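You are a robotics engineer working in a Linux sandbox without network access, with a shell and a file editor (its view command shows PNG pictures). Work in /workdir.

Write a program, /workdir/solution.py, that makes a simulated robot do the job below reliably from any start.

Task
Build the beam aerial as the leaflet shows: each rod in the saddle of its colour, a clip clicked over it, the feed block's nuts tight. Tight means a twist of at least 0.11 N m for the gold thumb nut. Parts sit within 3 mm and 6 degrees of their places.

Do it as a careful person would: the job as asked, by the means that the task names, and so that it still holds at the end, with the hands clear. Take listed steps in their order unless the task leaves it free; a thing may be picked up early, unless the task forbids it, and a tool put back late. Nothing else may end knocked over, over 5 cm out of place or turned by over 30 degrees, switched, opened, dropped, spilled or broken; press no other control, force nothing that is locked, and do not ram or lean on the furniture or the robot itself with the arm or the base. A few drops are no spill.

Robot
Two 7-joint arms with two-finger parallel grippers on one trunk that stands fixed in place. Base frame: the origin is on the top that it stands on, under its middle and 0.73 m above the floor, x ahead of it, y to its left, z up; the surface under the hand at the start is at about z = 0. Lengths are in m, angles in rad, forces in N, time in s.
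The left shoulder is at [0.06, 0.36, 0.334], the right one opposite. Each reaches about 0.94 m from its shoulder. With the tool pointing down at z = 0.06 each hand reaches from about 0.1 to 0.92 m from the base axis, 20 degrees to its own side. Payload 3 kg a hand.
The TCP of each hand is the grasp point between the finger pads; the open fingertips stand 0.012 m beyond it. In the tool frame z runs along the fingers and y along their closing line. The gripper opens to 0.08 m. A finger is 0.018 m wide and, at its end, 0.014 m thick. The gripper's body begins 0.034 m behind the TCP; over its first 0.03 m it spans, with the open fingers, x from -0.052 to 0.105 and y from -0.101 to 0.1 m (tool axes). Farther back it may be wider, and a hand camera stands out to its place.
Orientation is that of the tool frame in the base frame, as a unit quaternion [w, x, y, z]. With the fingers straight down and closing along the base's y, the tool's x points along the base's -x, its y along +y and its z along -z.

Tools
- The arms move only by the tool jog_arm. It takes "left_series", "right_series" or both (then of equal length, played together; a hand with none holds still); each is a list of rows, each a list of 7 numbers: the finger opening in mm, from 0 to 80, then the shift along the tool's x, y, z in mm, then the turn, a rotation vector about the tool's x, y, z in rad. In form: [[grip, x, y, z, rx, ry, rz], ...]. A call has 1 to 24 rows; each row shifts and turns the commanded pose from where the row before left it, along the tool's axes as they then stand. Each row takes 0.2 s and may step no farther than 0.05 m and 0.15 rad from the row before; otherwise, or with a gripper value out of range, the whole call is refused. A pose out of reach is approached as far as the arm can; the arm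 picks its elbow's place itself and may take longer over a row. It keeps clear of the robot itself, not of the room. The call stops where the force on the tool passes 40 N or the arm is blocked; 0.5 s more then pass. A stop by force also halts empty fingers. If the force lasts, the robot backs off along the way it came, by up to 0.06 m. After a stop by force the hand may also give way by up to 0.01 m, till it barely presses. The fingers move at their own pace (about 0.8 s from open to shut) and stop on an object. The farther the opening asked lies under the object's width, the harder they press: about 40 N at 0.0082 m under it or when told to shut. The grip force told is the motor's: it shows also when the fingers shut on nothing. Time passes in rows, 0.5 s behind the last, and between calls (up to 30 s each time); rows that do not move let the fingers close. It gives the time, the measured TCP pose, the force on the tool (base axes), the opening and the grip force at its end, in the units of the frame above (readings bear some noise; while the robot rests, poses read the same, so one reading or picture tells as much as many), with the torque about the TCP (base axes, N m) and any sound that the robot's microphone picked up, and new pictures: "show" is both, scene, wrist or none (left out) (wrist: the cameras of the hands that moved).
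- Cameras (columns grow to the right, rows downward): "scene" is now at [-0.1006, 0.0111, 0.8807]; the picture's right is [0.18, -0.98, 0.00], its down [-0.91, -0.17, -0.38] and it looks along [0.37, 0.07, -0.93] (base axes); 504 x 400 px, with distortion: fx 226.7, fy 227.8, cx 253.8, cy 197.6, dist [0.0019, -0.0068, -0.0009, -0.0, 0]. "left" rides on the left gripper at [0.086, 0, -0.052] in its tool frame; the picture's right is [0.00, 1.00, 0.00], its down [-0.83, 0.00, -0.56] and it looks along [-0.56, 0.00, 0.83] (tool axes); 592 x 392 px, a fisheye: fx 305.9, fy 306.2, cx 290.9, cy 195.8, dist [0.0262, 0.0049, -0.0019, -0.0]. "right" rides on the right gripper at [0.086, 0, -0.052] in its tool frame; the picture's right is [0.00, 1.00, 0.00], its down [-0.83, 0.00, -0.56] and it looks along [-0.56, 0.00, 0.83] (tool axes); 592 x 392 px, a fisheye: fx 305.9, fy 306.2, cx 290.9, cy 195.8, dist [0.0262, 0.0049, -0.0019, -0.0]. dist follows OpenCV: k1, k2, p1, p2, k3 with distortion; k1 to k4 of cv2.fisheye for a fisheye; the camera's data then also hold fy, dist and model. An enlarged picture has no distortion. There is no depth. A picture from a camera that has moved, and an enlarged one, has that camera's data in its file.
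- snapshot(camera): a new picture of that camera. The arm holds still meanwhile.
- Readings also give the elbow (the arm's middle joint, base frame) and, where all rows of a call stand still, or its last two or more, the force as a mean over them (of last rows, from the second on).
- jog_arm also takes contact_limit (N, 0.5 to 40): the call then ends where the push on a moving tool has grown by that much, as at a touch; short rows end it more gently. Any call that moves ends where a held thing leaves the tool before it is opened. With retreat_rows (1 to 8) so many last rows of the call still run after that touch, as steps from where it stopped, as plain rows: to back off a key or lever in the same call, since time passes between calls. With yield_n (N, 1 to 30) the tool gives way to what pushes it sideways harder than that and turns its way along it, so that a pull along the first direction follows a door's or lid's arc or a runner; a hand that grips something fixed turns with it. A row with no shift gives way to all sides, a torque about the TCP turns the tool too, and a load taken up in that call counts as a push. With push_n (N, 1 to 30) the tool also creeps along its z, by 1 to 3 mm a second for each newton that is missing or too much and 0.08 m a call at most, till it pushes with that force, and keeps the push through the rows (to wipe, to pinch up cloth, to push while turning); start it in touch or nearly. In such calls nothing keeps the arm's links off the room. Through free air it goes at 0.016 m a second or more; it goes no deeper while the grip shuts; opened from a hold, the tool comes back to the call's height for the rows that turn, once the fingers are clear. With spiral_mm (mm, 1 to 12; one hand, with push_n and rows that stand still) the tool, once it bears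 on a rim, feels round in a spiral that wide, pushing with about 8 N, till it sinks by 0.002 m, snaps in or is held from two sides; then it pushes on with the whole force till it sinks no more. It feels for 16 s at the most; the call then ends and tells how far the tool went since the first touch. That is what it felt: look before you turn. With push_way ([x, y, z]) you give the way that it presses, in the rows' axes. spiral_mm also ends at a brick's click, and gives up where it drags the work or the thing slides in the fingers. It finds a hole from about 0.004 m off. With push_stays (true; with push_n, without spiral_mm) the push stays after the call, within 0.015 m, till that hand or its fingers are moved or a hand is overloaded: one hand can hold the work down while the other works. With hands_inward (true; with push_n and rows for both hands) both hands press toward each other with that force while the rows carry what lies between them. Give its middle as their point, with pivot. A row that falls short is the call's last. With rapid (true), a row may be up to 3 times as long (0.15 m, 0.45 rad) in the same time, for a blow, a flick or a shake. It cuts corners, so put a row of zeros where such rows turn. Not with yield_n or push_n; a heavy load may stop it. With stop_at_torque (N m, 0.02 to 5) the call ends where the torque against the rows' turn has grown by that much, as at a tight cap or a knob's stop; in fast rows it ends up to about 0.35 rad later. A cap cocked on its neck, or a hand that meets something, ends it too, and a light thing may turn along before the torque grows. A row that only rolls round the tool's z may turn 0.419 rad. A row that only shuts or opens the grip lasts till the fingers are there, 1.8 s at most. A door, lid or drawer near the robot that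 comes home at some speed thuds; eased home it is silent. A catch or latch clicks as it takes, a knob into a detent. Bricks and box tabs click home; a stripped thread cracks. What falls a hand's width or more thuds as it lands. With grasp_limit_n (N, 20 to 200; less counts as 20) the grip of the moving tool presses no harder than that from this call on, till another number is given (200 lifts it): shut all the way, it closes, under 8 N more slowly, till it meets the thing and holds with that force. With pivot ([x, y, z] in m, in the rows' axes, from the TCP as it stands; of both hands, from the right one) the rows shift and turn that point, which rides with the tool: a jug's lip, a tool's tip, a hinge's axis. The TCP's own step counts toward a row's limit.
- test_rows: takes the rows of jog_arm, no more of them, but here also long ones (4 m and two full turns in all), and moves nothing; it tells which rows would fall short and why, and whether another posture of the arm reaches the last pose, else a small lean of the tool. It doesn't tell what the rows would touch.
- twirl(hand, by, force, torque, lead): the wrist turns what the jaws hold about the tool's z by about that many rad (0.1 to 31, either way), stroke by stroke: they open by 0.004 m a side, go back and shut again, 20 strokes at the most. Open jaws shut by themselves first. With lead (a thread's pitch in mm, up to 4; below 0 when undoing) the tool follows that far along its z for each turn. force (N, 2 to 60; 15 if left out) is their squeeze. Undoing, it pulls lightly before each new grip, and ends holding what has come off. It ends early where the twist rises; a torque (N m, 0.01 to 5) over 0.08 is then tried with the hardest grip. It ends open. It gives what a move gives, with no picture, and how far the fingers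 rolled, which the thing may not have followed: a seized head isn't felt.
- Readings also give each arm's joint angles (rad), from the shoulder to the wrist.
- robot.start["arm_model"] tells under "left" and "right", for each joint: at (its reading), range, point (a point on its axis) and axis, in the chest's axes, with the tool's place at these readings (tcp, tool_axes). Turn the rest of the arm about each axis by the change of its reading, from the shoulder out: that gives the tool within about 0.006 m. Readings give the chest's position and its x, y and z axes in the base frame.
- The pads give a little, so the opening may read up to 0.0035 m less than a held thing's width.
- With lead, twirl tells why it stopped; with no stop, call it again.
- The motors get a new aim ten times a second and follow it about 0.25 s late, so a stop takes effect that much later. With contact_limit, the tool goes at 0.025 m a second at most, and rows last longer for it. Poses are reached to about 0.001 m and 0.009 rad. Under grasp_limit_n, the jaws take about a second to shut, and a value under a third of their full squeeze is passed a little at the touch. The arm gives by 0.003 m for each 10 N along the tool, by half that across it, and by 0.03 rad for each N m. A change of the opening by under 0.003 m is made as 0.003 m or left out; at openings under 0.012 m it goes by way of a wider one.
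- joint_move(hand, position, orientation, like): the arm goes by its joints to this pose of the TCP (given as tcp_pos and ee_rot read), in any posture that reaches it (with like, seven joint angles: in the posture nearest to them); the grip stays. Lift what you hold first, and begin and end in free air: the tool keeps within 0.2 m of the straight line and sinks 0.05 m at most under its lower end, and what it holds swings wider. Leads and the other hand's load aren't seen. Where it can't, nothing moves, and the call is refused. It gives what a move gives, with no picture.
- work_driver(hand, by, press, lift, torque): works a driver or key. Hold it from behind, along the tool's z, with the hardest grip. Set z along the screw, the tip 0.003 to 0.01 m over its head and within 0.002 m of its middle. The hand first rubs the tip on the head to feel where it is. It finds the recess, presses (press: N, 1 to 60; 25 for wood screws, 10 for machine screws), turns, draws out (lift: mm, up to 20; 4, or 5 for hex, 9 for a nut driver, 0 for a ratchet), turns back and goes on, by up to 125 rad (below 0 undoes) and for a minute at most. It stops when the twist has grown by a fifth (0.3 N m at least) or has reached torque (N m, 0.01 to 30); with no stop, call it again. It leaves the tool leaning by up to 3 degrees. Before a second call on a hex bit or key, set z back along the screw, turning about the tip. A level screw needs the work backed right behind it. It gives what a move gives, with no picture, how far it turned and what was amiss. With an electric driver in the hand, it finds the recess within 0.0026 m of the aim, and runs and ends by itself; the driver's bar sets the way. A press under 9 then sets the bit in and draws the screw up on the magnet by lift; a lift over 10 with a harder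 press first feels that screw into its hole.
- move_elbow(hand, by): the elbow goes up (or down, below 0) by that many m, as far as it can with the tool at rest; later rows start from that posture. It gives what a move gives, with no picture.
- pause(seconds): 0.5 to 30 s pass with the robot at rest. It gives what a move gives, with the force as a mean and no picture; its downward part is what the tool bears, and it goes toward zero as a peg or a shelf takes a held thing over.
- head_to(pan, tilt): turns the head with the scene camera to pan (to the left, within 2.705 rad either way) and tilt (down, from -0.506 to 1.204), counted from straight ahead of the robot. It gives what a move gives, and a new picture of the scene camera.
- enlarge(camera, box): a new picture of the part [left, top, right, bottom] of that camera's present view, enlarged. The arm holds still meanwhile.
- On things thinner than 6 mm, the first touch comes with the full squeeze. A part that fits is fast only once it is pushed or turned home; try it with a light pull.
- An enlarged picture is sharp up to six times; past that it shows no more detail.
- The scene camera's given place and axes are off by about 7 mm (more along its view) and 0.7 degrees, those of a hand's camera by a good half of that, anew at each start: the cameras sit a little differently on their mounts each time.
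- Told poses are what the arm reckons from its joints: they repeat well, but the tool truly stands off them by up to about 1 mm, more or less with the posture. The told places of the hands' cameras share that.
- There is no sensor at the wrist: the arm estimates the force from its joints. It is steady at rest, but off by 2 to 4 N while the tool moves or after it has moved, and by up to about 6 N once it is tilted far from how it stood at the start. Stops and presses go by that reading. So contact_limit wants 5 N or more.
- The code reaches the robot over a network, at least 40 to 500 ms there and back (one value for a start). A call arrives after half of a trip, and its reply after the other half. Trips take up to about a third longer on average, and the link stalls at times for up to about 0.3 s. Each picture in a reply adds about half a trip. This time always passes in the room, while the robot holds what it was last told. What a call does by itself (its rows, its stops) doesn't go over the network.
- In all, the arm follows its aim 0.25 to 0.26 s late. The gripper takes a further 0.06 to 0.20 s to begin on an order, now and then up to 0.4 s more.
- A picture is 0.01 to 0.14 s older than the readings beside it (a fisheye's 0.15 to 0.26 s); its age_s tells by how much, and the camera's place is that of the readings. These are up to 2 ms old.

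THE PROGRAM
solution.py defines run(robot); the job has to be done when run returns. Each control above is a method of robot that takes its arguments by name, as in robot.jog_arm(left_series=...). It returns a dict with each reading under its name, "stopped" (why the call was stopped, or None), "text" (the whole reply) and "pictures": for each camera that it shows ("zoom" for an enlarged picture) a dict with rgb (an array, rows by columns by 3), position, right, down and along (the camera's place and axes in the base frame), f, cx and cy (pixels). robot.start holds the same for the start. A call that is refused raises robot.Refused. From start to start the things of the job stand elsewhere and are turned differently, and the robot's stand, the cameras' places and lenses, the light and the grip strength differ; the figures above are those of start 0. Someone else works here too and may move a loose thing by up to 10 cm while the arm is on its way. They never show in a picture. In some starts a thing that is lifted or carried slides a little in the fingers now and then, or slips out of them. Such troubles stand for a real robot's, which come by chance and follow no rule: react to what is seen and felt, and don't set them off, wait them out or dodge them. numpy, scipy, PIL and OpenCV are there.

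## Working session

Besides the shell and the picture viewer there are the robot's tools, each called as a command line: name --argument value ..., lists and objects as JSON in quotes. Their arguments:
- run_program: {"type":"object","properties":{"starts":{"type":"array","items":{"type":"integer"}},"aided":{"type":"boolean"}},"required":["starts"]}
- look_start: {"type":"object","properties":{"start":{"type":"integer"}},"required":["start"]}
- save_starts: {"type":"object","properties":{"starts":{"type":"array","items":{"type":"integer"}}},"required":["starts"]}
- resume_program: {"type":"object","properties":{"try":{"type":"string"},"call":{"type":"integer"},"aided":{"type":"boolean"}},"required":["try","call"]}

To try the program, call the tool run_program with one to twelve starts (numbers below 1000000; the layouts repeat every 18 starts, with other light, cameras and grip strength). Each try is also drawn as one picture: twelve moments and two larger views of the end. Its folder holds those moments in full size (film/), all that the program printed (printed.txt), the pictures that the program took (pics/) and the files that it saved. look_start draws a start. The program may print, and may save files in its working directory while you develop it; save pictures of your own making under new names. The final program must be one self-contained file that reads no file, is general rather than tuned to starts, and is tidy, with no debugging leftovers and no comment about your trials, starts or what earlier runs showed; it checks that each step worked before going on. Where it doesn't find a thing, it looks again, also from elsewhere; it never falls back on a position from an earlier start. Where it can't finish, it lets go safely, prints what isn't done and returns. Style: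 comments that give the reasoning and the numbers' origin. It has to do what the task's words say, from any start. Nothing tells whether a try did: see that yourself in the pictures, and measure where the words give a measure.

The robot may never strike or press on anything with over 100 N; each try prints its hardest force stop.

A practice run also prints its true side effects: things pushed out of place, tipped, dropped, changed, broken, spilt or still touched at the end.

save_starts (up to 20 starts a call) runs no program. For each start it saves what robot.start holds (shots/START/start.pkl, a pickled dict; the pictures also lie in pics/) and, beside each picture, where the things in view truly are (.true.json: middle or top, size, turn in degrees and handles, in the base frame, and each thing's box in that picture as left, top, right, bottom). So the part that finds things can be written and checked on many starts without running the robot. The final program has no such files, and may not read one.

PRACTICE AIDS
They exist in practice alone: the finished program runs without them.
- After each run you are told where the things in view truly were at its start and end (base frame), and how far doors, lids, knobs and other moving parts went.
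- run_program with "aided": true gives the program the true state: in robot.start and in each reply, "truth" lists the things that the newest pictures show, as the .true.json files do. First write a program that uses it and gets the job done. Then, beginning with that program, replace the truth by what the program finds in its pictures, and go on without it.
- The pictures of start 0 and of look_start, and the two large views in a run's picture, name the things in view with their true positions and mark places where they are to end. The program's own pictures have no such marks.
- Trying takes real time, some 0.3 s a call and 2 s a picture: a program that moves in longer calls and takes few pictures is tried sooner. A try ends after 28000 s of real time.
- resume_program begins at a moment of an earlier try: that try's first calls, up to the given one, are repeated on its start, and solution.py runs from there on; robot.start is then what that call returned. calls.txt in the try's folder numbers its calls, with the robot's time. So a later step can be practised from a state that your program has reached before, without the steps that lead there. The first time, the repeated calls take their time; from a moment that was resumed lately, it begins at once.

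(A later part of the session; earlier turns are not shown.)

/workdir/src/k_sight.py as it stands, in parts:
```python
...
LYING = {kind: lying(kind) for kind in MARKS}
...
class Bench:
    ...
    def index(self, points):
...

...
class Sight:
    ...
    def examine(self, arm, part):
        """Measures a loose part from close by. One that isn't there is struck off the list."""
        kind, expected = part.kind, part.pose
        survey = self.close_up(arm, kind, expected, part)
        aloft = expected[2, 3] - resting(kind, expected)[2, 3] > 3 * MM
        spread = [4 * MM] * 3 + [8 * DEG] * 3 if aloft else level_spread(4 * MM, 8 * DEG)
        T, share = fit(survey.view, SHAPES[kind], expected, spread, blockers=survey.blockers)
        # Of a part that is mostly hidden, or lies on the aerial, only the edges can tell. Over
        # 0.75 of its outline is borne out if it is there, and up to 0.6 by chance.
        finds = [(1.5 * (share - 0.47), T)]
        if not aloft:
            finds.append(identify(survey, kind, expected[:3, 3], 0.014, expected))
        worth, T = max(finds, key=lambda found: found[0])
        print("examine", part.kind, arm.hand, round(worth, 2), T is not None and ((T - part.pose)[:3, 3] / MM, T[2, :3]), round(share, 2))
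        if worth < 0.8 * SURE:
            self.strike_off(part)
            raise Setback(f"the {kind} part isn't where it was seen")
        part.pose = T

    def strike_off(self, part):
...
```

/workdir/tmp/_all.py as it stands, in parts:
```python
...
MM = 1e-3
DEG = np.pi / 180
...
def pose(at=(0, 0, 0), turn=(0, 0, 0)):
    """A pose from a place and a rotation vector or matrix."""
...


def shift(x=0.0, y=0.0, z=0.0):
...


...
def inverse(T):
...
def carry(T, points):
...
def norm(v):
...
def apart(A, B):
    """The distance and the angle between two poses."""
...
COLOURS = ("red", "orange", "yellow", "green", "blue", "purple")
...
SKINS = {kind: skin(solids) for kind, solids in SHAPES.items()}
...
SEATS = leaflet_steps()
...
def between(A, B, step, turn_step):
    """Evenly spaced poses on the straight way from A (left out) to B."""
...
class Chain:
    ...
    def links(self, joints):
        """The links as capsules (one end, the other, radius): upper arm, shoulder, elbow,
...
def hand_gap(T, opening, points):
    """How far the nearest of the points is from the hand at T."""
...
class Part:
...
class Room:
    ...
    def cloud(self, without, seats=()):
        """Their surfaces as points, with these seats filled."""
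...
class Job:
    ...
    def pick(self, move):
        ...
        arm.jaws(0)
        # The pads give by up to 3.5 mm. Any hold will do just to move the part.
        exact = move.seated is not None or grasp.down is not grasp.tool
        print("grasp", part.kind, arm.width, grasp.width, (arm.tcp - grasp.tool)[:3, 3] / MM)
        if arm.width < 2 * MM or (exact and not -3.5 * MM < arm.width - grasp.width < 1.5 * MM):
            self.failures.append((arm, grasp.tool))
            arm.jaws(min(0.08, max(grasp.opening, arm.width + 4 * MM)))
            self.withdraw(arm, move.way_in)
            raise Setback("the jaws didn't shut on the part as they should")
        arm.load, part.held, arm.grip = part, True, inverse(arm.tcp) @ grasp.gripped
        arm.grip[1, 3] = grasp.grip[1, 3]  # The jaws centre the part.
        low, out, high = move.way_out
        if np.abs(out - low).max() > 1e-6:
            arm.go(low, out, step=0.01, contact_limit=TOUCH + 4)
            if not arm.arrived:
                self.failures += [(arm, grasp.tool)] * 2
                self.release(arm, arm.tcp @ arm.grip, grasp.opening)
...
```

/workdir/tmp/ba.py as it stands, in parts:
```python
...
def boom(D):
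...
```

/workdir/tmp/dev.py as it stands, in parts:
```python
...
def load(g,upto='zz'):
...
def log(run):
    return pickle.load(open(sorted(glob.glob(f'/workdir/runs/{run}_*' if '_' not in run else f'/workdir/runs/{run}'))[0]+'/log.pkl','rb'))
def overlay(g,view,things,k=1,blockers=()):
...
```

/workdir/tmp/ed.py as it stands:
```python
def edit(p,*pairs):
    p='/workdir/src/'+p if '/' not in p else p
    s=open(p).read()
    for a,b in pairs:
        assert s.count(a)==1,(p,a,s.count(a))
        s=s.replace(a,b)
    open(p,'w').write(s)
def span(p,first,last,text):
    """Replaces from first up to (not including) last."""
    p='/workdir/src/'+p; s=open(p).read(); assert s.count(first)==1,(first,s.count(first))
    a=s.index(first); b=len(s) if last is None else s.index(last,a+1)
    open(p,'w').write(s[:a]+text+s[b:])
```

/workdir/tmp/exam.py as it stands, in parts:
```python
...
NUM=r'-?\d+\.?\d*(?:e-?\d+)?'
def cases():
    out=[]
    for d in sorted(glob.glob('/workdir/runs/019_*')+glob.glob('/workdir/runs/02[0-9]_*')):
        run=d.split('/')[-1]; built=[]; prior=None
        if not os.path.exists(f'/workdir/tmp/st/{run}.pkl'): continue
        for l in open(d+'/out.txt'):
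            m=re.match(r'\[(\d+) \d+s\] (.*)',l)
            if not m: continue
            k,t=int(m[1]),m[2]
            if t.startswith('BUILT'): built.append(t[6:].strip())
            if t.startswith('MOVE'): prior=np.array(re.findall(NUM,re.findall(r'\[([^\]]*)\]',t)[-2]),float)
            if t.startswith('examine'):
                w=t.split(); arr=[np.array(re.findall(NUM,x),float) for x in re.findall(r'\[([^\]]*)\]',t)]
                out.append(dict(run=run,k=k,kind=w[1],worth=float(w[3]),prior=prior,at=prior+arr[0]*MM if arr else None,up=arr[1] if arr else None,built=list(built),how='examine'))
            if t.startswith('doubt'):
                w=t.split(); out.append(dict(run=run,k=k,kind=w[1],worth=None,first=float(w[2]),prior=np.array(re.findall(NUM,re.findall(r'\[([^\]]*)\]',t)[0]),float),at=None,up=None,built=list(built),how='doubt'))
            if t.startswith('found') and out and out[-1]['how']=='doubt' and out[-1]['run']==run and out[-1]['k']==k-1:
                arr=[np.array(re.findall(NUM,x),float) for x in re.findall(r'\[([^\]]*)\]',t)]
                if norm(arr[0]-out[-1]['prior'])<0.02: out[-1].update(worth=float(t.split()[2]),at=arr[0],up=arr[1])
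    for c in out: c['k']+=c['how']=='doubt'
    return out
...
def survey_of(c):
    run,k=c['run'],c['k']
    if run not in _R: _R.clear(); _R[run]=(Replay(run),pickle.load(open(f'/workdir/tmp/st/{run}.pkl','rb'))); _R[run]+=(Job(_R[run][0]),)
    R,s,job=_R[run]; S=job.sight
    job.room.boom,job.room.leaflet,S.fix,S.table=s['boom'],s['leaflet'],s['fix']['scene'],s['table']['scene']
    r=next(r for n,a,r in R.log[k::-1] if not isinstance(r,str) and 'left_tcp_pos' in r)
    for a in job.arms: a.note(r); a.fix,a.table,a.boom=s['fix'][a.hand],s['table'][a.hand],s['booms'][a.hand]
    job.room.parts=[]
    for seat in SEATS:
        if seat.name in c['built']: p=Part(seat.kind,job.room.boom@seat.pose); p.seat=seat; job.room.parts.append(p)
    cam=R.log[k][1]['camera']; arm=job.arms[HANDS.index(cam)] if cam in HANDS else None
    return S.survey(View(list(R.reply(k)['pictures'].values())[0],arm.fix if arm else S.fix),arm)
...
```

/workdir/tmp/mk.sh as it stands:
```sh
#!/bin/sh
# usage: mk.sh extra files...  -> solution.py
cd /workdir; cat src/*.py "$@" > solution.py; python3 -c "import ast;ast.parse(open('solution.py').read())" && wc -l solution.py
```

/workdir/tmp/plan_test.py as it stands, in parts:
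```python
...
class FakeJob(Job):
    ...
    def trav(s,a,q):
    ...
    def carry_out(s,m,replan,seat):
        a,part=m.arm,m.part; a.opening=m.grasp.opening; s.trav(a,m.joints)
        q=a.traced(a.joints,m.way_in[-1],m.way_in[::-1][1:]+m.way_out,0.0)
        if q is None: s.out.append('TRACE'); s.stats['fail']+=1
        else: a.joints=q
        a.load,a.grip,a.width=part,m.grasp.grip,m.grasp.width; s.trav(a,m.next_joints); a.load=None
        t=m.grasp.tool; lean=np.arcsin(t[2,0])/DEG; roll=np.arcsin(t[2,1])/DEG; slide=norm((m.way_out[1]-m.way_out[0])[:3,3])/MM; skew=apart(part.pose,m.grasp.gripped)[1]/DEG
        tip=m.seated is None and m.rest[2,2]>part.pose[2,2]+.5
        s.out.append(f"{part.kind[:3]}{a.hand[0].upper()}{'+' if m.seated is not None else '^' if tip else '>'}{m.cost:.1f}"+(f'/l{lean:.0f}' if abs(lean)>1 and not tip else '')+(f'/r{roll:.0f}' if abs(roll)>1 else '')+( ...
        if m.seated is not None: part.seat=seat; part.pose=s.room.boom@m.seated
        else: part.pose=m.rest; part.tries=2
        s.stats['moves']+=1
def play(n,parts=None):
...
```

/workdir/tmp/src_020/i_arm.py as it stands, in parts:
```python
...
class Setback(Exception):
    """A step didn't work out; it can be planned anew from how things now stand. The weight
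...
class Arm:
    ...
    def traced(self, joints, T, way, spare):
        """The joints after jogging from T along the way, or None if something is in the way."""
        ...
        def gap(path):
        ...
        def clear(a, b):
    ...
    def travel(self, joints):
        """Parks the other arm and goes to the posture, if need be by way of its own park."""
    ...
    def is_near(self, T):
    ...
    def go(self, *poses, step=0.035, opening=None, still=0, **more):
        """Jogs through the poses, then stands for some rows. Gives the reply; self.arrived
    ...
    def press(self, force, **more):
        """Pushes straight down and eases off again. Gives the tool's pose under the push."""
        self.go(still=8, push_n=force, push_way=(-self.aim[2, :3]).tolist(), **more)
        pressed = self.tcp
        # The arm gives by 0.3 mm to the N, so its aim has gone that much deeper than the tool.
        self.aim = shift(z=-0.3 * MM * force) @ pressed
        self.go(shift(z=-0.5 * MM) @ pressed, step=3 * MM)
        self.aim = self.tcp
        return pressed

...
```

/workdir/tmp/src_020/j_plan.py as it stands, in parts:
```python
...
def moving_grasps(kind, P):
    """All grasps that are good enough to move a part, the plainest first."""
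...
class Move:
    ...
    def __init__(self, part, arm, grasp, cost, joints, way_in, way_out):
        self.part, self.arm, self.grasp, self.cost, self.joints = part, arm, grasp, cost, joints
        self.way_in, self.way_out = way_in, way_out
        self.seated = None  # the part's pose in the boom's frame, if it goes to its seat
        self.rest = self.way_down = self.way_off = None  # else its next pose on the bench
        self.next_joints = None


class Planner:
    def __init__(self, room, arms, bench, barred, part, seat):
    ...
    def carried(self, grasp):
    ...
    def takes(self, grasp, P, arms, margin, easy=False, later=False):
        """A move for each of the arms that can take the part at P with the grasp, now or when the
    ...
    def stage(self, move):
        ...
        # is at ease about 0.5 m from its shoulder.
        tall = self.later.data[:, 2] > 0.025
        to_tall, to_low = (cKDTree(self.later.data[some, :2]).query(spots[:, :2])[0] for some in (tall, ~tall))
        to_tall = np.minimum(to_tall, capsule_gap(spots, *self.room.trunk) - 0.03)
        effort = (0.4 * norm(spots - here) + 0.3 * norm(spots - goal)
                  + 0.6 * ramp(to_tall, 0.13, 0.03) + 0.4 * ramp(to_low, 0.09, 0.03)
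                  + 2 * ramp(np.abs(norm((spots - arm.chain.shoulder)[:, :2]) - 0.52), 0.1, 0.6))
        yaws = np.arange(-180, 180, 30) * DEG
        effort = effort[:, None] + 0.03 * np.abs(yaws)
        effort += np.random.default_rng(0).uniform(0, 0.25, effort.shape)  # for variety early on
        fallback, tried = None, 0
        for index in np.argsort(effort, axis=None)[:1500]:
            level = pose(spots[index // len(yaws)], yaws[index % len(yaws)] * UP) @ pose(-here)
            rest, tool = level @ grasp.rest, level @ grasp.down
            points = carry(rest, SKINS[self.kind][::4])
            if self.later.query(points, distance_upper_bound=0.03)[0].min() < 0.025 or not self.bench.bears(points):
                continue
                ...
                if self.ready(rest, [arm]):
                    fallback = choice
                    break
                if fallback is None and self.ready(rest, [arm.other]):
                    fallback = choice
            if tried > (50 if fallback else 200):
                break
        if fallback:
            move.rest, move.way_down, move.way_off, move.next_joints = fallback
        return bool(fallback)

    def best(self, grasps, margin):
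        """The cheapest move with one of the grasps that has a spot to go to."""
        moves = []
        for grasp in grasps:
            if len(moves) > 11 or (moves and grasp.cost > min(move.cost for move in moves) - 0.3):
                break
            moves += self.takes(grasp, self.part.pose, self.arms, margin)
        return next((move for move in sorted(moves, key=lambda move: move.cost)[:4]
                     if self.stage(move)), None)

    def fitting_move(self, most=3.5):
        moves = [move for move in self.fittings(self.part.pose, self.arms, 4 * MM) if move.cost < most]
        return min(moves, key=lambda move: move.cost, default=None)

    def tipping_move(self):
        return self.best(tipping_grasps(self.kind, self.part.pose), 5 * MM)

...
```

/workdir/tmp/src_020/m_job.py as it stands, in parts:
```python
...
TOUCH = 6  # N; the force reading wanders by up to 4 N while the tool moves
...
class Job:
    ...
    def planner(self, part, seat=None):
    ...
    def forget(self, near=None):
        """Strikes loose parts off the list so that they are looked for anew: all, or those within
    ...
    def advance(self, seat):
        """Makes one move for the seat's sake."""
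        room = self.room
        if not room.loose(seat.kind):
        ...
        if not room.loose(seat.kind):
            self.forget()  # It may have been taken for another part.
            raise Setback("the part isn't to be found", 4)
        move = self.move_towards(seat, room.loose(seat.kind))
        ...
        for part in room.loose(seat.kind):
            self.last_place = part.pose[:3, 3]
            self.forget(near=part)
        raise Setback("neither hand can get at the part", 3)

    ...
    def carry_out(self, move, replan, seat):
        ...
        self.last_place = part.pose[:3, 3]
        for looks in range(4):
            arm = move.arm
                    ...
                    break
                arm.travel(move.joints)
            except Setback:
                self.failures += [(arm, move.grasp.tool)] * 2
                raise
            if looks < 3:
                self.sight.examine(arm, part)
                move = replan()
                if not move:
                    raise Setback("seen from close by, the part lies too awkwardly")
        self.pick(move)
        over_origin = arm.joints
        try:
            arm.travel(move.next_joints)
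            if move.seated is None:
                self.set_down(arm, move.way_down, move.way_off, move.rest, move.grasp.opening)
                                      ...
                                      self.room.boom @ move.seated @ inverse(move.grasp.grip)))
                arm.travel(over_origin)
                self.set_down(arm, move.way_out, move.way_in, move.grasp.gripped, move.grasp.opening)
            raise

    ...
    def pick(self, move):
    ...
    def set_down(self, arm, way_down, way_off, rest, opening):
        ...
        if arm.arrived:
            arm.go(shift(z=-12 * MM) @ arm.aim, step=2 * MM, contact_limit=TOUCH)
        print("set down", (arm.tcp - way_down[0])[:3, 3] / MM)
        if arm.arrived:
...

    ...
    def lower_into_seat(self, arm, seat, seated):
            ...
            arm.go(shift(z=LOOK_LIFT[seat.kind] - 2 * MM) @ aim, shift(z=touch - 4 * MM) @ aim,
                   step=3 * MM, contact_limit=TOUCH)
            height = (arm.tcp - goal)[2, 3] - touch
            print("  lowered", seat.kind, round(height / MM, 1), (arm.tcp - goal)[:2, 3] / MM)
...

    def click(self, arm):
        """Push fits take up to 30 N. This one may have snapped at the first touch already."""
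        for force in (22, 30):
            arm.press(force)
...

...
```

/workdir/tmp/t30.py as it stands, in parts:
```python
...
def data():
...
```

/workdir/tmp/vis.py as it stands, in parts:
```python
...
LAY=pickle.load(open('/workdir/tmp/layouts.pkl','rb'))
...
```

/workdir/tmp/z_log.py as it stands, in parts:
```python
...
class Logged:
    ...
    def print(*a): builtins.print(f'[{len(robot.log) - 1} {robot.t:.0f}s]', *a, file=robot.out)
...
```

```bash
cat /tmp/bash_jobs.1000/9bb78a574118/stdout; cd /workdir; sed -n 1,60p src/g_chain.py | grep -n "def between" -A12; grep -n "def between" -A12 src/g_chain.py; grep -n "    def \|^def " src/g_chain.py
```

```text
rt0 38s looks 4 missed ['orange', 'yellow'] false []
rt1 33s looks 6 missed ['clip'] false []
rt2 32s looks 2 missed ['nut'] false []
rt3 21s looks 0 missed ['yellow'] false []
rt5 31s looks 1 missed ['blue'] false []
rt8 25s looks 1 missed ['orange'] false []
362 38s looks 2 missed ['nut'] false []
370 28s looks 0 missed ['blue'] false []
371 40s looks 6 missed ['clip'] false []
372 28s looks 1 missed ['orange'] false [('nut', [0.15, -0.0])]
374 29s looks 1 missed ['orange'] false []
375 24s looks 0 missed ['blue'] false []
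377 35s looks 2 missed ['red', 'yellow'] false []
OLD
rt0 47s looks 6 missed ['orange', 'yellow'] false []
rt1 30s looks 3 missed ['clip'] false []
rt2 28s looks 1 missed ['nut'] false []
rt3 19s looks 0 missed ['yellow'] false []
rt5 29s looks 1 missed ['blue'] false []
rt8 24s looks 1 missed ['orange'] false []
361 31s looks 0 missed ['clip'] false []
362 33s looks 4 missed ['clip', 'nut'] false []
370 27s looks 0 missed ['blue'] false []
371 38s looks 5 missed ['clip'] false []
372 26s looks 1 missed ['orange'] false [('nut', [0.15, -0.0])]
374 27s looks 1 missed ['orange'] false []
375 21s looks 0 missed ['blue'] false []
377 33s looks 2 missed ['red', 'yellow'] false []
7:def between(A, B, step, turn_step):
8-    """Evenly spaced poses on the straight way from A (left out) to B."""
9-    distance, angle = apart(A, B)
10-    count = max(1, int(np.ceil(max(distance / step, angle / turn_step) - 1e-6)))
11-    spin = rotvec(inverse(A) @ B)
12-    return [pose(A[:3, 3] + t * (B - A)[:3, 3], (A @ turn(*(t * spin)))[:3, :3])
13-            for t in np.arange(1, count + 1) / count]
14-
15-
16-def crossing(axis):
17-    """The matrix that takes the cross product with the axis."""
18-    return np.array([[0, -axis[2], axis[1]], [axis[2], 0, -axis[0]], [-axis[1], axis[0], 0]])
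19-
7:def between(A, B, step, turn_step):
8-    """Evenly spaced poses on the straight way from A (left out) to B."""
9-    distance, angle = apart(A, B)
10-    count = max(1, int(np.ceil(max(distance / step, angle / turn_step) - 1e-6)))
11-    spin = rotvec(inverse(A) @ B)
12-    return [pose(A[:3, 3] + t * (B - A)[:3, 3], (A @ turn(*(t * spin)))[:3, :3])
13-            for t in np.arange(1, count + 1) / count]
14-
15-
16-def crossing(axis):
17-    """The matrix that takes the cross product with the axis."""
18-    return np.array([[0, -axis[2], axis[1]], [axis[2], 0, -axis[0]], [-axis[1], axis[0], 0]])
19-
7:def between(A, B, step, turn_step):
16:def crossing(axis):
21:def spun(axis, angles):
26:def applied(R, v):
30:def angle_about(axis, u, v):
35:def two_turns(a, b, u, v, branch):
49:    def __init__(self, model, chest):
59:    def forward(self, joints):
71:    def postures(self, T, lasts):
96:    def follow(self, joints, T):
108:    def links(self, joints):
122:    def strain(self, joints):
134:    def agility(self, joints):
141:    def spare(self, joints):
```

```bash
cd /workdir/tmp; export OMP_NUM_THREADS=1 OPENBLAS_NUM_THREADS=1; python3 - <<'E'
from ed import *
span('i_arm.py','        # The arm gives by 0.3 mm to the N','        return pressed','''        if not self.stopped:  # A stop has taken the push off already.
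            # The arm gives by 0.3 mm to the N, so its aim has gone that much deeper than the tool.
            self.aim = shift(z=-0.3 * MM * force) @ pressed
            self.go(shift(z=-0.5 * MM) @ pressed, step=3 * MM)
        self.aim = self.tcp
''')
edit('m_job.py',('for force in (22, 30):','for force in (16, 23, 30):'),
('arm.go(shift(z=-12 * MM) @ arm.aim, step=2 * MM, contact_limit=TOUCH)','arm.go(shift(z=-12 * MM) @ arm.aim, step=1.2 * MM, contact_limit=TOUCH)'),
('step=3 * MM, contact_limit=TOUCH)\n            height','step=2 * MM, contact_limit=TOUCH)\n            height'),
('''            self.forget()  # It may have been taken for another part.
''','''            self.forget()  # It may have been taken for another part, or for a phantom.
            self.sight.phantoms.clear()
'''),
('''            self.last_place = part.pose[:3, 3]
            self.forget(near=part)
        raise Setback("neither''','''            self.last_place = part.pose[:3, 3]
            self.sight.strike_off(part)
        raise Setback("neither'''),
('''                arm.travel(move.joints)
            except Setback:
                self.failures += [(arm, move.grasp.tool)] * 2
                raise
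            if looks < 3:
                self.sight.examine(arm, part)
                move = replan()
                if not move:
                    raise Setback("seen from close by, the part lies too awkwardly")
''','''                arm.travel(move.joints)
                if looks < 3:
                    self.sight.examine(arm, part)
            except Setback:
                self.failures += [(arm, move.grasp.tool)] * (1 if arm.is_near(move.way_in[-1]) else 2)
                raise
            move = replan()
            if not move:
                raise Setback("seen from close by, the part lies too awkwardly")
'''),
('''            arm.travel(move.next_joints)
''','''            if not move.hops:
                arm.travel(move.next_joints)
'''),
('''                arm.travel(over_origin)
''','''                if not move.hops:
                    arm.travel(over_origin)
'''))
edit('j_plan.py',('''        self.next_joints = None

''','''        self.next_joints = None
        self.hops = False  # whether it keeps low all the way

'''),
('0.03 * np.abs(yaws)','0.08 * np.abs(yaws)'),
('''            move.rest, move.way_down, move.way_off, move.next_joints = fallback
        return bool(fallback)
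''','''            move.rest, move.way_down, move.way_off, move.next_joints = fallback
            self.keep_low(move)
        return bool(fallback)

    def keep_low(self, move):
        """Over open bench the hand has no need to go up to travel height: 25 mm leave a part
        room to be tipped."""
        (low, out, _), end, outline = move.way_out, move.way_down[0], self.carried(move.grasp)
        first, last = shift(z=0.025) @ out, shift(z=0.025) @ end
        parked = move.arm.other.chain.links(move.arm.other.park)
        for T in between(first, last, 0.015, 0.1):
            points, near = carry(T, outline), self.now.data[self.now.query_ball_point(T[:3, 3], 0.17)]
            if min(points[:, 2].min(), self.now.query(points)[0].min(), hand_gap(T, move.grasp.width, near),
                   self.room.gap(points, parked).min() + 0.012) < 0.015:
                return
        way = [*move.way_in[::-1], out, first, last, *move.way_off]
        if move.arm.traced(move.joints, way[0], way[1:], 0.3) is not None:
            move.way_out, move.way_down, move.hops = [low, out, first], [end, last], True
'''))
edit('/workdir/tmp/plan_test.py',("s.trav(a,m.next_joints); a.load=None","s.stats['hops']=s.stats.get('hops',0)+m.hops; s.stats['benchmoves']=s.stats.get('benchmoves',0)+(m.seated is None)\n        if m.hops: a.joints=a.traced(a.joints,m.way_out[-1],[m.way_down[-1],*m.way_off],0.0); a.tcp=m.way_off[-1]\n        else: s.trav(a,m.next_joints)\n        a.load=None"))
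E
cat > t36.py <<'E'
# how often can a clip under the built aerial be taken?
from plan_test import *
def sample(seed):
    rng=np.random.default_rng(seed); n=int(rng.integers(18)); job=FakeJob(n); room=job.room; k=9+int(rng.integers(6)); room.parts=[]
    for seat in SEATS[:k]: p=Part(seat.kind,room.boom@seat.pose); p.seat=seat; room.parts.append(p)
    while True:
        way=LYING['clip'][rng.choice(4,p=[.45,.1,.3,.15])][0]; at=(rng.uniform(-.27,.25),rng.uniform(-.10,.10),0)
        P=room.boom@pose(at,(0,0,rng.uniform(0,6.3)))@way
        if room.cloud(None).query(carry(P,SKINS['clip']))[0].min()>0.004: break
    part=Part('clip',P); room.parts.append(part); return job,part,at,n
def can(job,part):
    pl=job.planner(part); P=part.pose
    return next((round(g.cost,1) for g in moving_grasps('clip',P) if pl.takes(g,P,job.arms,2*MM)),None)
def one(seed):
    job,part,at,n=sample(seed); room=job.room; t=time.time(); res=[can(job,part)]
    rods=sorted([p for p in room.parts if p.kind in COLOURS],key=lambda p:norm((p.pose-part.pose)[:2,3]))
    for rod in rods[:3]:
        if res[-1] is not None: break
        room.parts=[p for p in room.parts if p is not rod and not(p.seat and p.seat.needs is rod.seat)]; res.append(can(job,part))
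    return n,np.round(at[:2],3),part.pose[2,:3].round(),res,time.time()-t
if __name__=='__main__':
    from multiprocessing import Pool
    with Pool(2) as p: out=p.map(one,range(int(sys.argv[1])),chunksize=2)
    pickle.dump(out,open('t36.pkl','wb'))
    for lo,hi in((0,.02),(.02,.04),(.04,.06),(.06,.08),(.08,.1)):
        o=[r for r in out if lo<=abs(r[1][1])<hi]; print(lo,len(o),'rods out 0,1,2,3,never',[sum(len(r[3])==k+1 and r[3][-1] is not None for r in o) for k in range(4)],sum(r[3][-1] is None for r in o))
    print(np.mean([r[4] for r in out]),[(r[0],r[1].tolist()) for r in out if r[3][-1] is None])
E
time python3 t36.py 100
```

```text
0 11 rods out 0,1,2,3,never [0, 2, 0, 1] 8
0.02 23 rods out 0,1,2,3,never [0, 4, 5, 4] 10
0.04 24 rods out 0,1,2,3,never [2, 12, 7, 0] 3
0.06 15 rods out 0,1,2,3,never [8, 7, 0, 0] 0
0.08 27 rods out 0,1,2,3,never [24, 2, 0, 0] 1
8.255107061862946 [(13, [0.238, -0.084]), (8, [-0.078, -0.025]), (6, [0.029, 0.001]), (9, [-0.157, -0.026]), (9, [0.08, -0.005]), (1, [-0.144, 0.03]), (6, [0.195, -0.019]), (9, [-0.128, 0.024]), (6, [-0.137, -0.055]), (5, [-0.229, 0.015]), (17, [-0.156, -0.054]), (9, [-0.144, -0.058]), (16, [-0.232, 0.025]), (1, [-0.143, -0.033]), (1, [0.204, 0.022]), (12, [-0.029, -0.004]), (17, [0.05, -0.025]), (11, [0.01, 0.0]), (8, [-0.088, -0.033]), (17, [-0.031, -0.013]), (8, [-0.152, -0.024]), (14, [0.015, -0.002])]
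real	7m2.265s
user	13m40.294s
sys	0m0.443s
```

```bash
cd /workdir/tmp; export OMP_NUM_THREADS=1 OPENBLAS_NUM_THREADS=1; cat > drops.py <<'E'
from exam import *
for d in sorted(sum((glob.glob(f'/workdir/runs/{b}_*') for b in sys.argv[1:]),[])):
    run=d.split('/')[-1]; lines=open(d+'/out.txt').read().split('\n'); L=pickle.load(open(d+'/log.pkl','rb')); B=LAY[int(run.split('start')[1])%18]['boom']; picks=0
    for i,l in enumerate(lines):
        if '] grasp' in l: picks+=1; kg=int(l[1:l.index(' ')]); kind=l.split()[3]
        if '] MOVE' in l: hand=l.split()[4]; seat='seat' in l; P=np.array(re.findall(NUM,re.findall(r'\[([^\]]*)\]',l)[-2]),float); mk=l.split()[3]
        lost='slipped' in l; gone="didn't shut" in l or ("isn't where" in l and float(lines[i-1].split()[5])<0.03 and 'shut' not in ''.join(lines[i-3:i]))
        if lost or gone:
            k=int(l[1:l.index(' ')]); f=next((x for x in lines[i:] if '] found '+mk in x),None)
            at=np.array(re.findall(NUM,re.findall(r'\[([^\]]*)\]',f)[1]),float) if f else np.full(3,np.nan)
            if lost:
                r=L[k][2]; p=np.array(r[hand+'_tcp_pos']); print(run[-3:],k,'SLIP',kind,'pick',picks,'seat' if seat else 'bench',f"dt {r['t']-L[kg][2]['t']:.1f} z {p[2]:.2f} from pick {norm((p-P)[:2]):.2f} flew {norm((at-p)[:2]):.2f} ends",carry(inverse(B),at)[:2].round(2))
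            else: print(run[-3:],k,'MOVED',mk,'pick',picks,f'by {norm((at-P)[:2]):.2f}',carry(inverse(B),P)[:2].round(2),carry(inverse(B),at)[:2].round(2))
E
python3 drops.py 019 020
```

```text
rt5 144 MOVED nut pick 8 by 0.08 [-0.01 -0.2 ] [-0.09 -0.16]
rt6 157 SLIP yellow pick 8 bench dt 7.5 z 0.13 from pick 0.19 flew 0.01 ends [ 0.12 -0.1 ]
rt6 297 SLIP clip pick 17 bench dt 4.3 z 0.13 from pick 0.04 flew 0.07 ends [ 0.03 -0.13]
rt6 320 MOVED clip pick 19 by 0.05 [-0.34  0.17] [-0.39  0.2 ]
rt8 186 MOVED yellow pick 10 by 0.08 [0.06 0.08] [-0.02  0.1 ]
rt9 57 MOVED clip pick 2 by 0.07 [-0.09  0.08] [-0.02  0.05]
360 107 MOVED nut pick 5 by 0.09 [-0.05 -0.13] [-0.05 -0.05]
361 48 MOVED purple pick 1 by nan [-0.28 -0.15] [nan nan]
361 560 MOVED clip pick 24 by 0.02 [-0.72 -0.32] [-0.71 -0.33]
367 275 SLIP clip pick 16 bench dt 8.1 z 0.14 from pick 0.09 flew 0.06 ends [-0.36  0.17]
367 549 SLIP clip pick 33 bench dt 5.3 z 0.18 from pick 0.04 flew 0.21 ends [-0.2  0.3]
370 76 SLIP block pick 3 bench dt 1.9 z 0.02 from pick 0.06 flew 0.04 ends [ 0.04 -0.04]
372 131 MOVED clip pick 5 by 0.06 [0.06 0.05] [0.01 0.02]
373 80 MOVED clip pick 4 by 0.05 [-0.11  0.03] [-0.06  0.03]
374 45 MOVED blue pick 1 by 0.06 [ 0.02 -0.12] [-0.02 -0.07]
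375 406 SLIP clip pick 23 bench dt 1.9 z 0.13 from pick 0.01 flew 0.07 ends [0.36 0.02]
375 474 SLIP clip pick 28 seat dt 3.3 z 0.14 from pick 0.12 flew 0.10 ends [-0.35  0.04]
376 364 SLIP clip pick 20 bench dt 4.4 z 0.12 from pick 0.03 flew 0.00 ends [-0.23 -0.16]
376 546 SLIP clip pick 31 seat dt 27.9 z 0.05 from pick 0.00 flew 0.08 ends [0.34 0.15]
```

```bash
cd /workdir/tmp; export OMP_NUM_THREADS=1 OPENBLAS_NUM_THREADS=1; cat > t37.py <<'E'
# how often can a part near the bare boom be taken?
from plan_test import *
def sample(seed):
    rng=np.random.default_rng(seed); n=int(rng.integers(18)); job=FakeJob(n); room=job.room; room.parts=[]; kind=['clip','clip','nut','green','green','block'][seed%6]
    while True:
        way=LYING[kind][0][0]; at=(rng.uniform(-.27,.25),rng.uniform(-.05,.05),0)
        P=room.boom@pose(at,(0,0,rng.uniform(0,6.3)))@way
        if room.cloud(None).query(carry(P,SKINS[kind]))[0].min()>0.005: break
    part=Part(kind,P); room.parts.append(part); return job,part,at,n
def can(job,part):
    pl=job.planner(part); P=part.pose
    return next((round(g.cost,1) for g in moving_grasps(part.kind,P) if pl.takes(g,P,job.arms,2*MM)),None)
def one(seed):
    job,part,at,n=sample(seed); return seed,n,part.kind,np.round(at[:2],3),can(job,part)
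if __name__=='__main__':
    from multiprocessing import Pool
    with Pool(2) as p: out=p.map(one,range(int(sys.argv[1])),chunksize=2)
    pickle.dump(out,open('t37.pkl','wb'))
    for kind in('clip','nut','green','block'):
        print(kind,[(sum(r[4] is not None for r in o),len(o)) for lo,hi in((0,.0125),(.0125,.025),(.025,.0375),(.0375,.05)) for o in [[r for r in out if r[2]==kind and lo<=abs(r[3][1])<hi]]])
    print([(r[0],r[2],r[3].tolist()) for r in out if r[4] is None and r[2] in('green','block')])
E
time python3 t37.py 180
```

```text
clip [(1, 12), (7, 13), (19, 19), (16, 16)]
nut [(1, 6), (8, 11), (6, 6), (7, 7)]
green [(6, 6), (14, 15), (18, 18), (19, 19)]
block [(9, 9), (6, 6), (8, 8), (6, 6)]
[(159, 'green', [0.03, -0.014])]
real	3m28.411s
user	6m15.615s
sys	0m0.357s
```

```bash
cd /workdir; export OMP_NUM_THREADS=1 OPENBLAS_NUM_THREADS=1; (timeout 560 python3 tmp/plan_test.py 0 1 7 12 > tmp/o1.txt 2>&1 &  timeout 560 python3 tmp/plan_test.py 11 13 17 4 > tmp/o2.txt 2>&1; wait); cut -c1-260 tmp/o1.txt tmp/o2.txt
```

```text
0 {'moves': 29, 'vias': 22, 'fail': 1, 'travel': 210, 'hops': 6, 'benchmoves': 14, 'cpu': 77} purR>2.5/l-28 cliR>3.4/l46/r13/s25 nutR>0.3/l-15 redR+0.7/l14 oraL>0.9/k12 yelL>1.0/l-15/k12 yelL+0.5/l-14 cliL+0.7/l14 TRACE cliR>0.9/l-15/r-5 cliR>0.2/r-5 cliR>0.1
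1 {'moves': 27, 'vias': 30, 'fail': 0, 'travel': 252, 'hops': 1, 'benchmoves': 12, 'cpu': 57} purR>1.5/l-28/k12 cliR>1.2/l18/k12/s25 redL+1.8/l14 oraL+0.8/l-14 yelL+0.8/l14 greL+2.2/l14 purL+0.7/l14 cliR>0.4/l18/k12 cliR>0.8/l-15/k12 cliL>1.5/l18/k12 cliR>0.8/
7 {'moves': 30, 'vias': 7, 'fail': 0, 'travel': 222, 'hops': 4, 'benchmoves': 15, 'cpu': 77} purR>0.6/l18/k12 cliR>0.6/r9 cliR>0.3/l-15/r-5 cliR>0.7 bloL+0.8/s25 yelR+0.1/s25 greR>2.4/l-28 bluR>1.8/l34/r-5 cliL>0.6 cliR>0.2 cliL>0.7/r5
12 {'moves': 29, 'vias': 22, 'fail': 1, 'travel': 237, 'hops': 4, 'benchmoves': 14, 'cpu': 50} yelL>0.8/r-9 purL>1.0/l-15/s25 cliL>0.7/l-15/r5 cliL>0.3 cliL>0.8/l18/k12 TRACE oraR>1.9/l-15/k12 greL+0.7/l14 bluL+0.6/l-14 cliL+0.7/l-14 cliL>0.6/r5 cliL>0.2
11 {'moves': 29, 'vias': 11, 'fail': 0, 'travel': 227, 'hops': 1, 'benchmoves': 14, 'cpu': 48} cliL>0.2 cliL>0.6/l18/r-5/s25 cliL>0.5 cliL>0.7/l-15/r5/k12 redL>1.1/l18/k12 yelR>0.9/l34 bluR>2.0/l34/r9/k12 bluR+0.6/l14 purR>0.6/l18/s25 purR+0.3/l14 cliR+0.3/l-1
13 {'moves': 29, 'vias': 12, 'fail': 3, 'travel': 210, 'hops': 3, 'benchmoves': 14, 'cpu': 46} purR>0.1 cliR>0.2 cliR>0.6/r5/s25 TRACE cliL^3.1 nutR>0.7/l-15 oraL>0.6/l-15 NOROUTE bluR>1.4/l18 bluR+1.0/l14 purR+0.7/l14 cliL>1.2/l34/k12/s25 TRACE cliL>1.7/r5
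17 {'moves': 29, 'vias': 11, 'fail': 1, 'travel': 213, 'hops': 4, 'benchmoves': 14, 'cpu': 63} redR>2.2/l34 cliR>0.4/k12 oraR>0.6/r9 TRACE yelR+2.3/l14 bluR+0.7/l-14 purR>1.0/l-28/r-5/k12 purR+0.4/l-14 cliL>1.2/l-15/k12 cliL>0.5/l-15/k12 cliL>1.7/l18/r-5 cliR>
4 {'moves': 28, 'vias': 13, 'fail': 0, 'travel': 216, 'hops': 3, 'benchmoves': 13, 'cpu': 31} purR>0.8/l-15/r-5 cliR>1.2/l-15/r-5/k12/s25 redL+0.6/l14 bluL+2.1/l-14 cliR>0.2/l18 cliR>0.3 cliR>0.3/k12 cliR>0.4/r-5 cliR>0.7/l18
```

```bash
cd /workdir; export OMP_NUM_THREADS=1 OPENBLAS_NUM_THREADS=1; cat > tmp/t38.py <<'E'
import sys; sys.path.insert(0,'/workdir/tmp')
from plan_test import *
old=FakeJob.carry_out
def co(s,m,replan,seat):
    tip=m.seated is None and m.rest[2,2]>m.part.pose[2,2]+.5
    if tip:
        pl=s.planner(m.part); (low,out,_),end,outline=m.way_out,m.way_down[0],pl.carried(m.grasp); first,last=shift(z=.025)@out,shift(z=.025)@end
        parked=m.arm.other.chain.links(m.arm.other.park); G=[]
        for T in between(first,last,0.015,0.1):
            p=carry(T,outline); G.append((p[:,2].min(),pl.now.query(p)[0].min(),hand_gap(T,m.grasp.width,pl.now.data),s.room.gap(p,parked).min()+.012))
        way=[*m.way_in[::-1],out,first,last,*m.way_off]
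        print('hop' if m.hops else '---',f"d {norm((m.rest-m.part.pose)[:2,3]):.2f} ang {apart(first,last)[1]/DEG:.0f} lean {np.arcsin(low[2,0])/DEG:.0f}",np.min(G,0).round(3),[m.arm.traced(m.joints,way[0],way[1:],sp) is not None for sp in(.3,.1)],np.abs(m.next_joints-m.joints).max().round(1))
    old(s,m,replan,seat)
FakeJob.carry_out=co
for n in map(int,sys.argv[1:]): play(n)
E
(python3 tmp/t38.py 1 4 > tmp/o1.txt 2>&1 & python3 tmp/t38.py 11 12 > tmp/o2.txt 2>&1; wait); cut -c1-120 tmp/o1.txt tmp/o2.txt; sed -n 96,143p src/g_chain.py
```

```text
--- d 0.18 ang 85 lean 50 [0.019 0.012 0.012 0.032] [False, False] 2.0
--- d 0.06 ang 85 lean 50 [0.019 0.078 0.078 0.07 ] [False, True] 2.2
--- d 0.00 ang 85 lean 50 [0.019 0.015 0.014 0.03 ] [False, False] 2.0
--- d 0.00 ang 85 lean -30 [0.019 0.065 0.065 0.068] [False, False] 4.1
--- d 0.00 ang 80 lean -30 [0.021 0.05  0.05  0.048] [False, False] 4.0
hop d 0.03 ang 85 lean -30 [0.019 0.028 0.028 0.025] [True, True] 2.3
1 {'moves': 27, 'vias': 30, 'fail': 0, 'travel': 252, 'hops': 1, 'benchmoves': 12, 'cpu': 71} purR>1.5/l-28/k12 cliR>1.2
hop d 0.00 ang 80 lean 50 [0.021 0.048 0.048 0.039] [True, True] 1.6
--- d 0.00 ang 85 lean -30 [0.019 0.025 0.025 0.059] [False, False] 2.3
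--- d 0.60 ang 80 lean -30 [0.021 0.    0.    0.086] [False, False] 3.4
--- d 0.60 ang 80 lean -30 [0.021 0.    0.    0.085] [False, False] 3.4
hop d 0.00 ang 80 lean -30 [0.021 0.051 0.051 0.042] [True, True] 1.7
--- d 0.57 ang 85 lean -30 [0.019 0.001 0.    0.105] [False, False] 2.7
4 {'moves': 28, 'vias': 13, 'fail': 0, 'travel': 216, 'hops': 3, 'benchmoves': 13, 'cpu': 43} purR>0.8/l-15/r-5 cliR>1.2
--- d 0.56 ang 80 lean -30 [0.021 0.    0.    0.064] [False, False] 3.2
--- d 0.03 ang 80 lean -30 [0.021 0.016 0.015 0.033] [False, False] 2.5
--- d 0.08 ang 80 lean 50 [0.021 0.046 0.046 0.108] [False, True] 2.2
--- d 0.31 ang 80 lean -30 [0.021 0.059 0.059 0.034] [False, False] 1.7
--- d 0.47 ang 85 lean -30 [0.019 0.041 0.041 0.047] [False, False] 1.6
hop d 0.26 ang 97 lean -30 [0.018 0.058 0.058 0.097] [True, True] 1.5
11 {'moves': 29, 'vias': 11, 'fail': 0, 'travel': 227, 'hops': 1, 'benchmoves': 14, 'cpu': 65} cliL>0.2 cliL>0.6/l18/r-5
--- d 0.67 ang 85 lean 50 [0.019 0.    0.    0.04 ] [False, False] 2.5
--- d 0.63 ang 85 lean -30 [0.019 0.    0.    0.019] [True, True] 2.2
hop d 0.09 ang 114 lean -30 [0.018 0.04  0.04  0.027] [True, True] 1.4
hop d 0.15 ang 85 lean -30 [0.019 0.155 0.155 0.056] [True, True] 1.5
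hop d 0.00 ang 85 lean 50 [0.019 0.084 0.084 0.067] [True, True] 2.2
--- d 0.61 ang 85 lean -30 [0.019 0.    0.    0.05 ] [False, False] 2.7
12 {'moves': 29, 'vias': 22, 'fail': 1, 'travel': 237, 'hops': 4, 'benchmoves': 14, 'cpu': 56} yelL>0.8/r-9 purL>1.0/l-1
    def follow(self, joints, T):
        """The joints that reach T with the least motion, as rows of jog_arm do, or None."""
        for _ in range(8):
            tool, points, axes = self.forward(joints)
            error = np.r_[(T - tool)[:3, 3], cv2.Rodrigues(T[:3, :3] @ tool[:3, :3].T)[0][:, 0]]
            if norm(error) < 2e-3:
                return joints
            J = np.vstack([np.cross(axes, tool[:3, 3] - points).T, axes.T])
            step = J.T @ np.linalg.solve(J @ J.T + 1e-5 * np.eye(6), error)
            joints = joints + step * min(1, 0.5 / np.abs(step).max())
        return None

    def links(self, joints):
        """The links as capsules (one end, the other, radius): upper arm, shoulder, elbow,
        forearm, wrist, last link, hand. Sizes are read off pictures of the arm."""
        tool, points, axes = self.forward(joints)
        p, a = np.moveaxis(points, -2, 0), np.moveaxis(axes, -2, 0)
        forearm = a[4] * ((p[3] - p[5]) * a[4]).sum(-1, keepdims=True)
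        tcp, back = tool[..., :3, 3], -tool[..., :3, 2]
        ends = [(p[0], p[2]), (p[0] - 0.065 * a[1], p[0] + 0.065 * a[1]),
                (p[3] - 0.06 * a[3], p[3] + 0.06 * a[3]), (p[5] + 0.85 * forearm, p[5]),
                (p[5] - 0.065 * a[5], p[5] + 0.065 * a[5]), (tcp + 0.15 * back, tcp + 0.22 * back),
                (tcp + 0.07 * back, tcp + 0.1 * back)]
        first, second = (np.stack(end, -2) for end in zip(*ends))
        return first, second, np.array([0.065, 0.065, 0.065, 0.065, 0.055, 0.05, 0.11])

    def strain(self, joints):
        """How awkward postures are: the elbow swung out from above the line from shoulder to
        wrist, the upper arm and the forearm twisted, a joint near its stop, little agility."""
        points = self.forward(joints)[1]
        line = unit(points[..., 5, :] - self.shoulder)
        elbow, up = (unit(np.cross(line, v)) for v in (points[..., 3, :] - self.shoulder, UP))
        swing = np.arccos(np.clip((elbow * up).sum(-1), -1, 1))
        flipped = ramp(np.abs(joints[..., 2]), 1.5, 1.9)  # the arm reaches back over its shoulder
        return (1.2 * swing ** 2 + 0.04 * joints[..., 2] ** 2 + 0.2 * joints[..., 4] ** 2
                + ramp(self.spare(joints), 0.3, 0) ** 2 + ramp(self.agility(joints), 0.2, 0.08) ** 2
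                + 5 * flipped)

    def agility(self, joints):
        """The tool's least motion for a unit of the joints', with 0.3 m counted as a rad. Under
        0.1 the arm follows its rows poorly and misreads the force."""
        tool, points, axes = self.forward(joints)
        moves = np.concatenate([np.cross(axes, tool[..., None, :3, 3] - points) / 0.3, axes], -1)
        return np.linalg.svd(moves, compute_uv=False)[..., -1]

    def spare(self, joints):
        """The angle left to the nearest stop."""
        return np.minimum(joints - self.low, self.high - joints).min(-1)
```

```bash
cd /workdir/tmp; cp src_020/j_plan.py ../src/j_plan.py; python3 - <<'E'
from ed import *
edit('m_job.py',('''            if not move.hops:
                arm.travel(move.next_joints)
''','''            arm.travel(move.next_joints)
'''),('''                if not move.hops:
                    arm.travel(over_origin)
''','''                arm.travel(over_origin)
'''))
edit('/workdir/tmp/plan_test.py',("s.stats['hops']=s.stats.get('hops',0)+m.hops; s.stats['benchmoves']=s.stats.get('benchmoves',0)+(m.seated is None)\n        if m.hops: a.joints=a.traced(a.joints,m.way_out[-1],[m.way_down[-1],*m.way_off],0.0); a.tcp=m.way_off[-1]\n        else: s.trav(a,m.next_joints)\n        a.load=None","s.trav(a,m.next_joints); a.load=None"))
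E
cd ..; diff tmp/src_020/m_job.py src/m_job.py; tmp/mk.sh tmp/z_log.py
```

```text
113c113,114
<             self.forget()  # It may have been taken for another part.
---
>             self.forget()  # It may have been taken for another part, or for a phantom.
>             self.sight.phantoms.clear()
127c128
<             self.forget(near=part)
---
>             self.sight.strike_off(part)
142a144,145
>                 if looks < 3:
>                     self.sight.examine(arm, part)
144c147
<                 self.failures += [(arm, move.grasp.tool)] * 2
---
>                 self.failures += [(arm, move.grasp.tool)] * (1 if arm.is_near(move.way_in[-1]) else 2)
146,150c149,151
<             if looks < 3:
<                 self.sight.examine(arm, part)
<                 move = replan()
<                 if not move:
<                     raise Setback("seen from close by, the part lies too awkwardly")
---
>             move = replan()
>             if not move:
>                 raise Setback("seen from close by, the part lies too awkwardly")
233c234
<             arm.go(shift(z=-12 * MM) @ arm.aim, step=2 * MM, contact_limit=TOUCH)
---
>             arm.go(shift(z=-12 * MM) @ arm.aim, step=1.2 * MM, contact_limit=TOUCH)
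311c312
<                    step=3 * MM, contact_limit=TOUCH)
---
>                    step=2 * MM, contact_limit=TOUCH)
324c325
<         for force in (22, 30):
---
>         for force in (16, 23, 30):
2443 solution.py
```

```bash
cd /workdir/tmp; python3 - <<'E'
from ed import *
span('m_job.py','        for looks in range(4):','        self.pick(move)','''        for _ in range(3):
            arm = move.arm
            print("MOVE", part.kind, arm.hand, "seat" if move.seated is not None else move.rest[:3, 3], round(move.cost, 2), part.pose[:3, 3], move.grasp.tool[:3, 2])
            try:
                arm.travel(move.joints)
                self.sight.examine(arm, part)
            except Setback:
                self.failures += [(arm, move.grasp.tool)] * (1 if arm.is_near(move.way_in[-1]) else 2)
                raise
            move = replan()
            if not move:
                raise Setback("seen from close by, the part lies too awkwardly")
            arm = move.arm
            if arm.is_near(move.way_in[-1]) and np.abs(arm.joints - move.joints).max() < 0.6:
                break
        else:
            arm.travel(move.joints)
        print("MOVE", part.kind, arm.hand, "seat" if move.seated is not None else move.rest[:3, 3], round(move.cost, 2), part.pose[:3, 3], move.grasp.tool[:3, 2])
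''')
E
cd ..; tmp/mk.sh tmp/z_log.py; python3 -m pyflakes solution.py 2>/dev/null | head
```

```text
2446 solution.py
```

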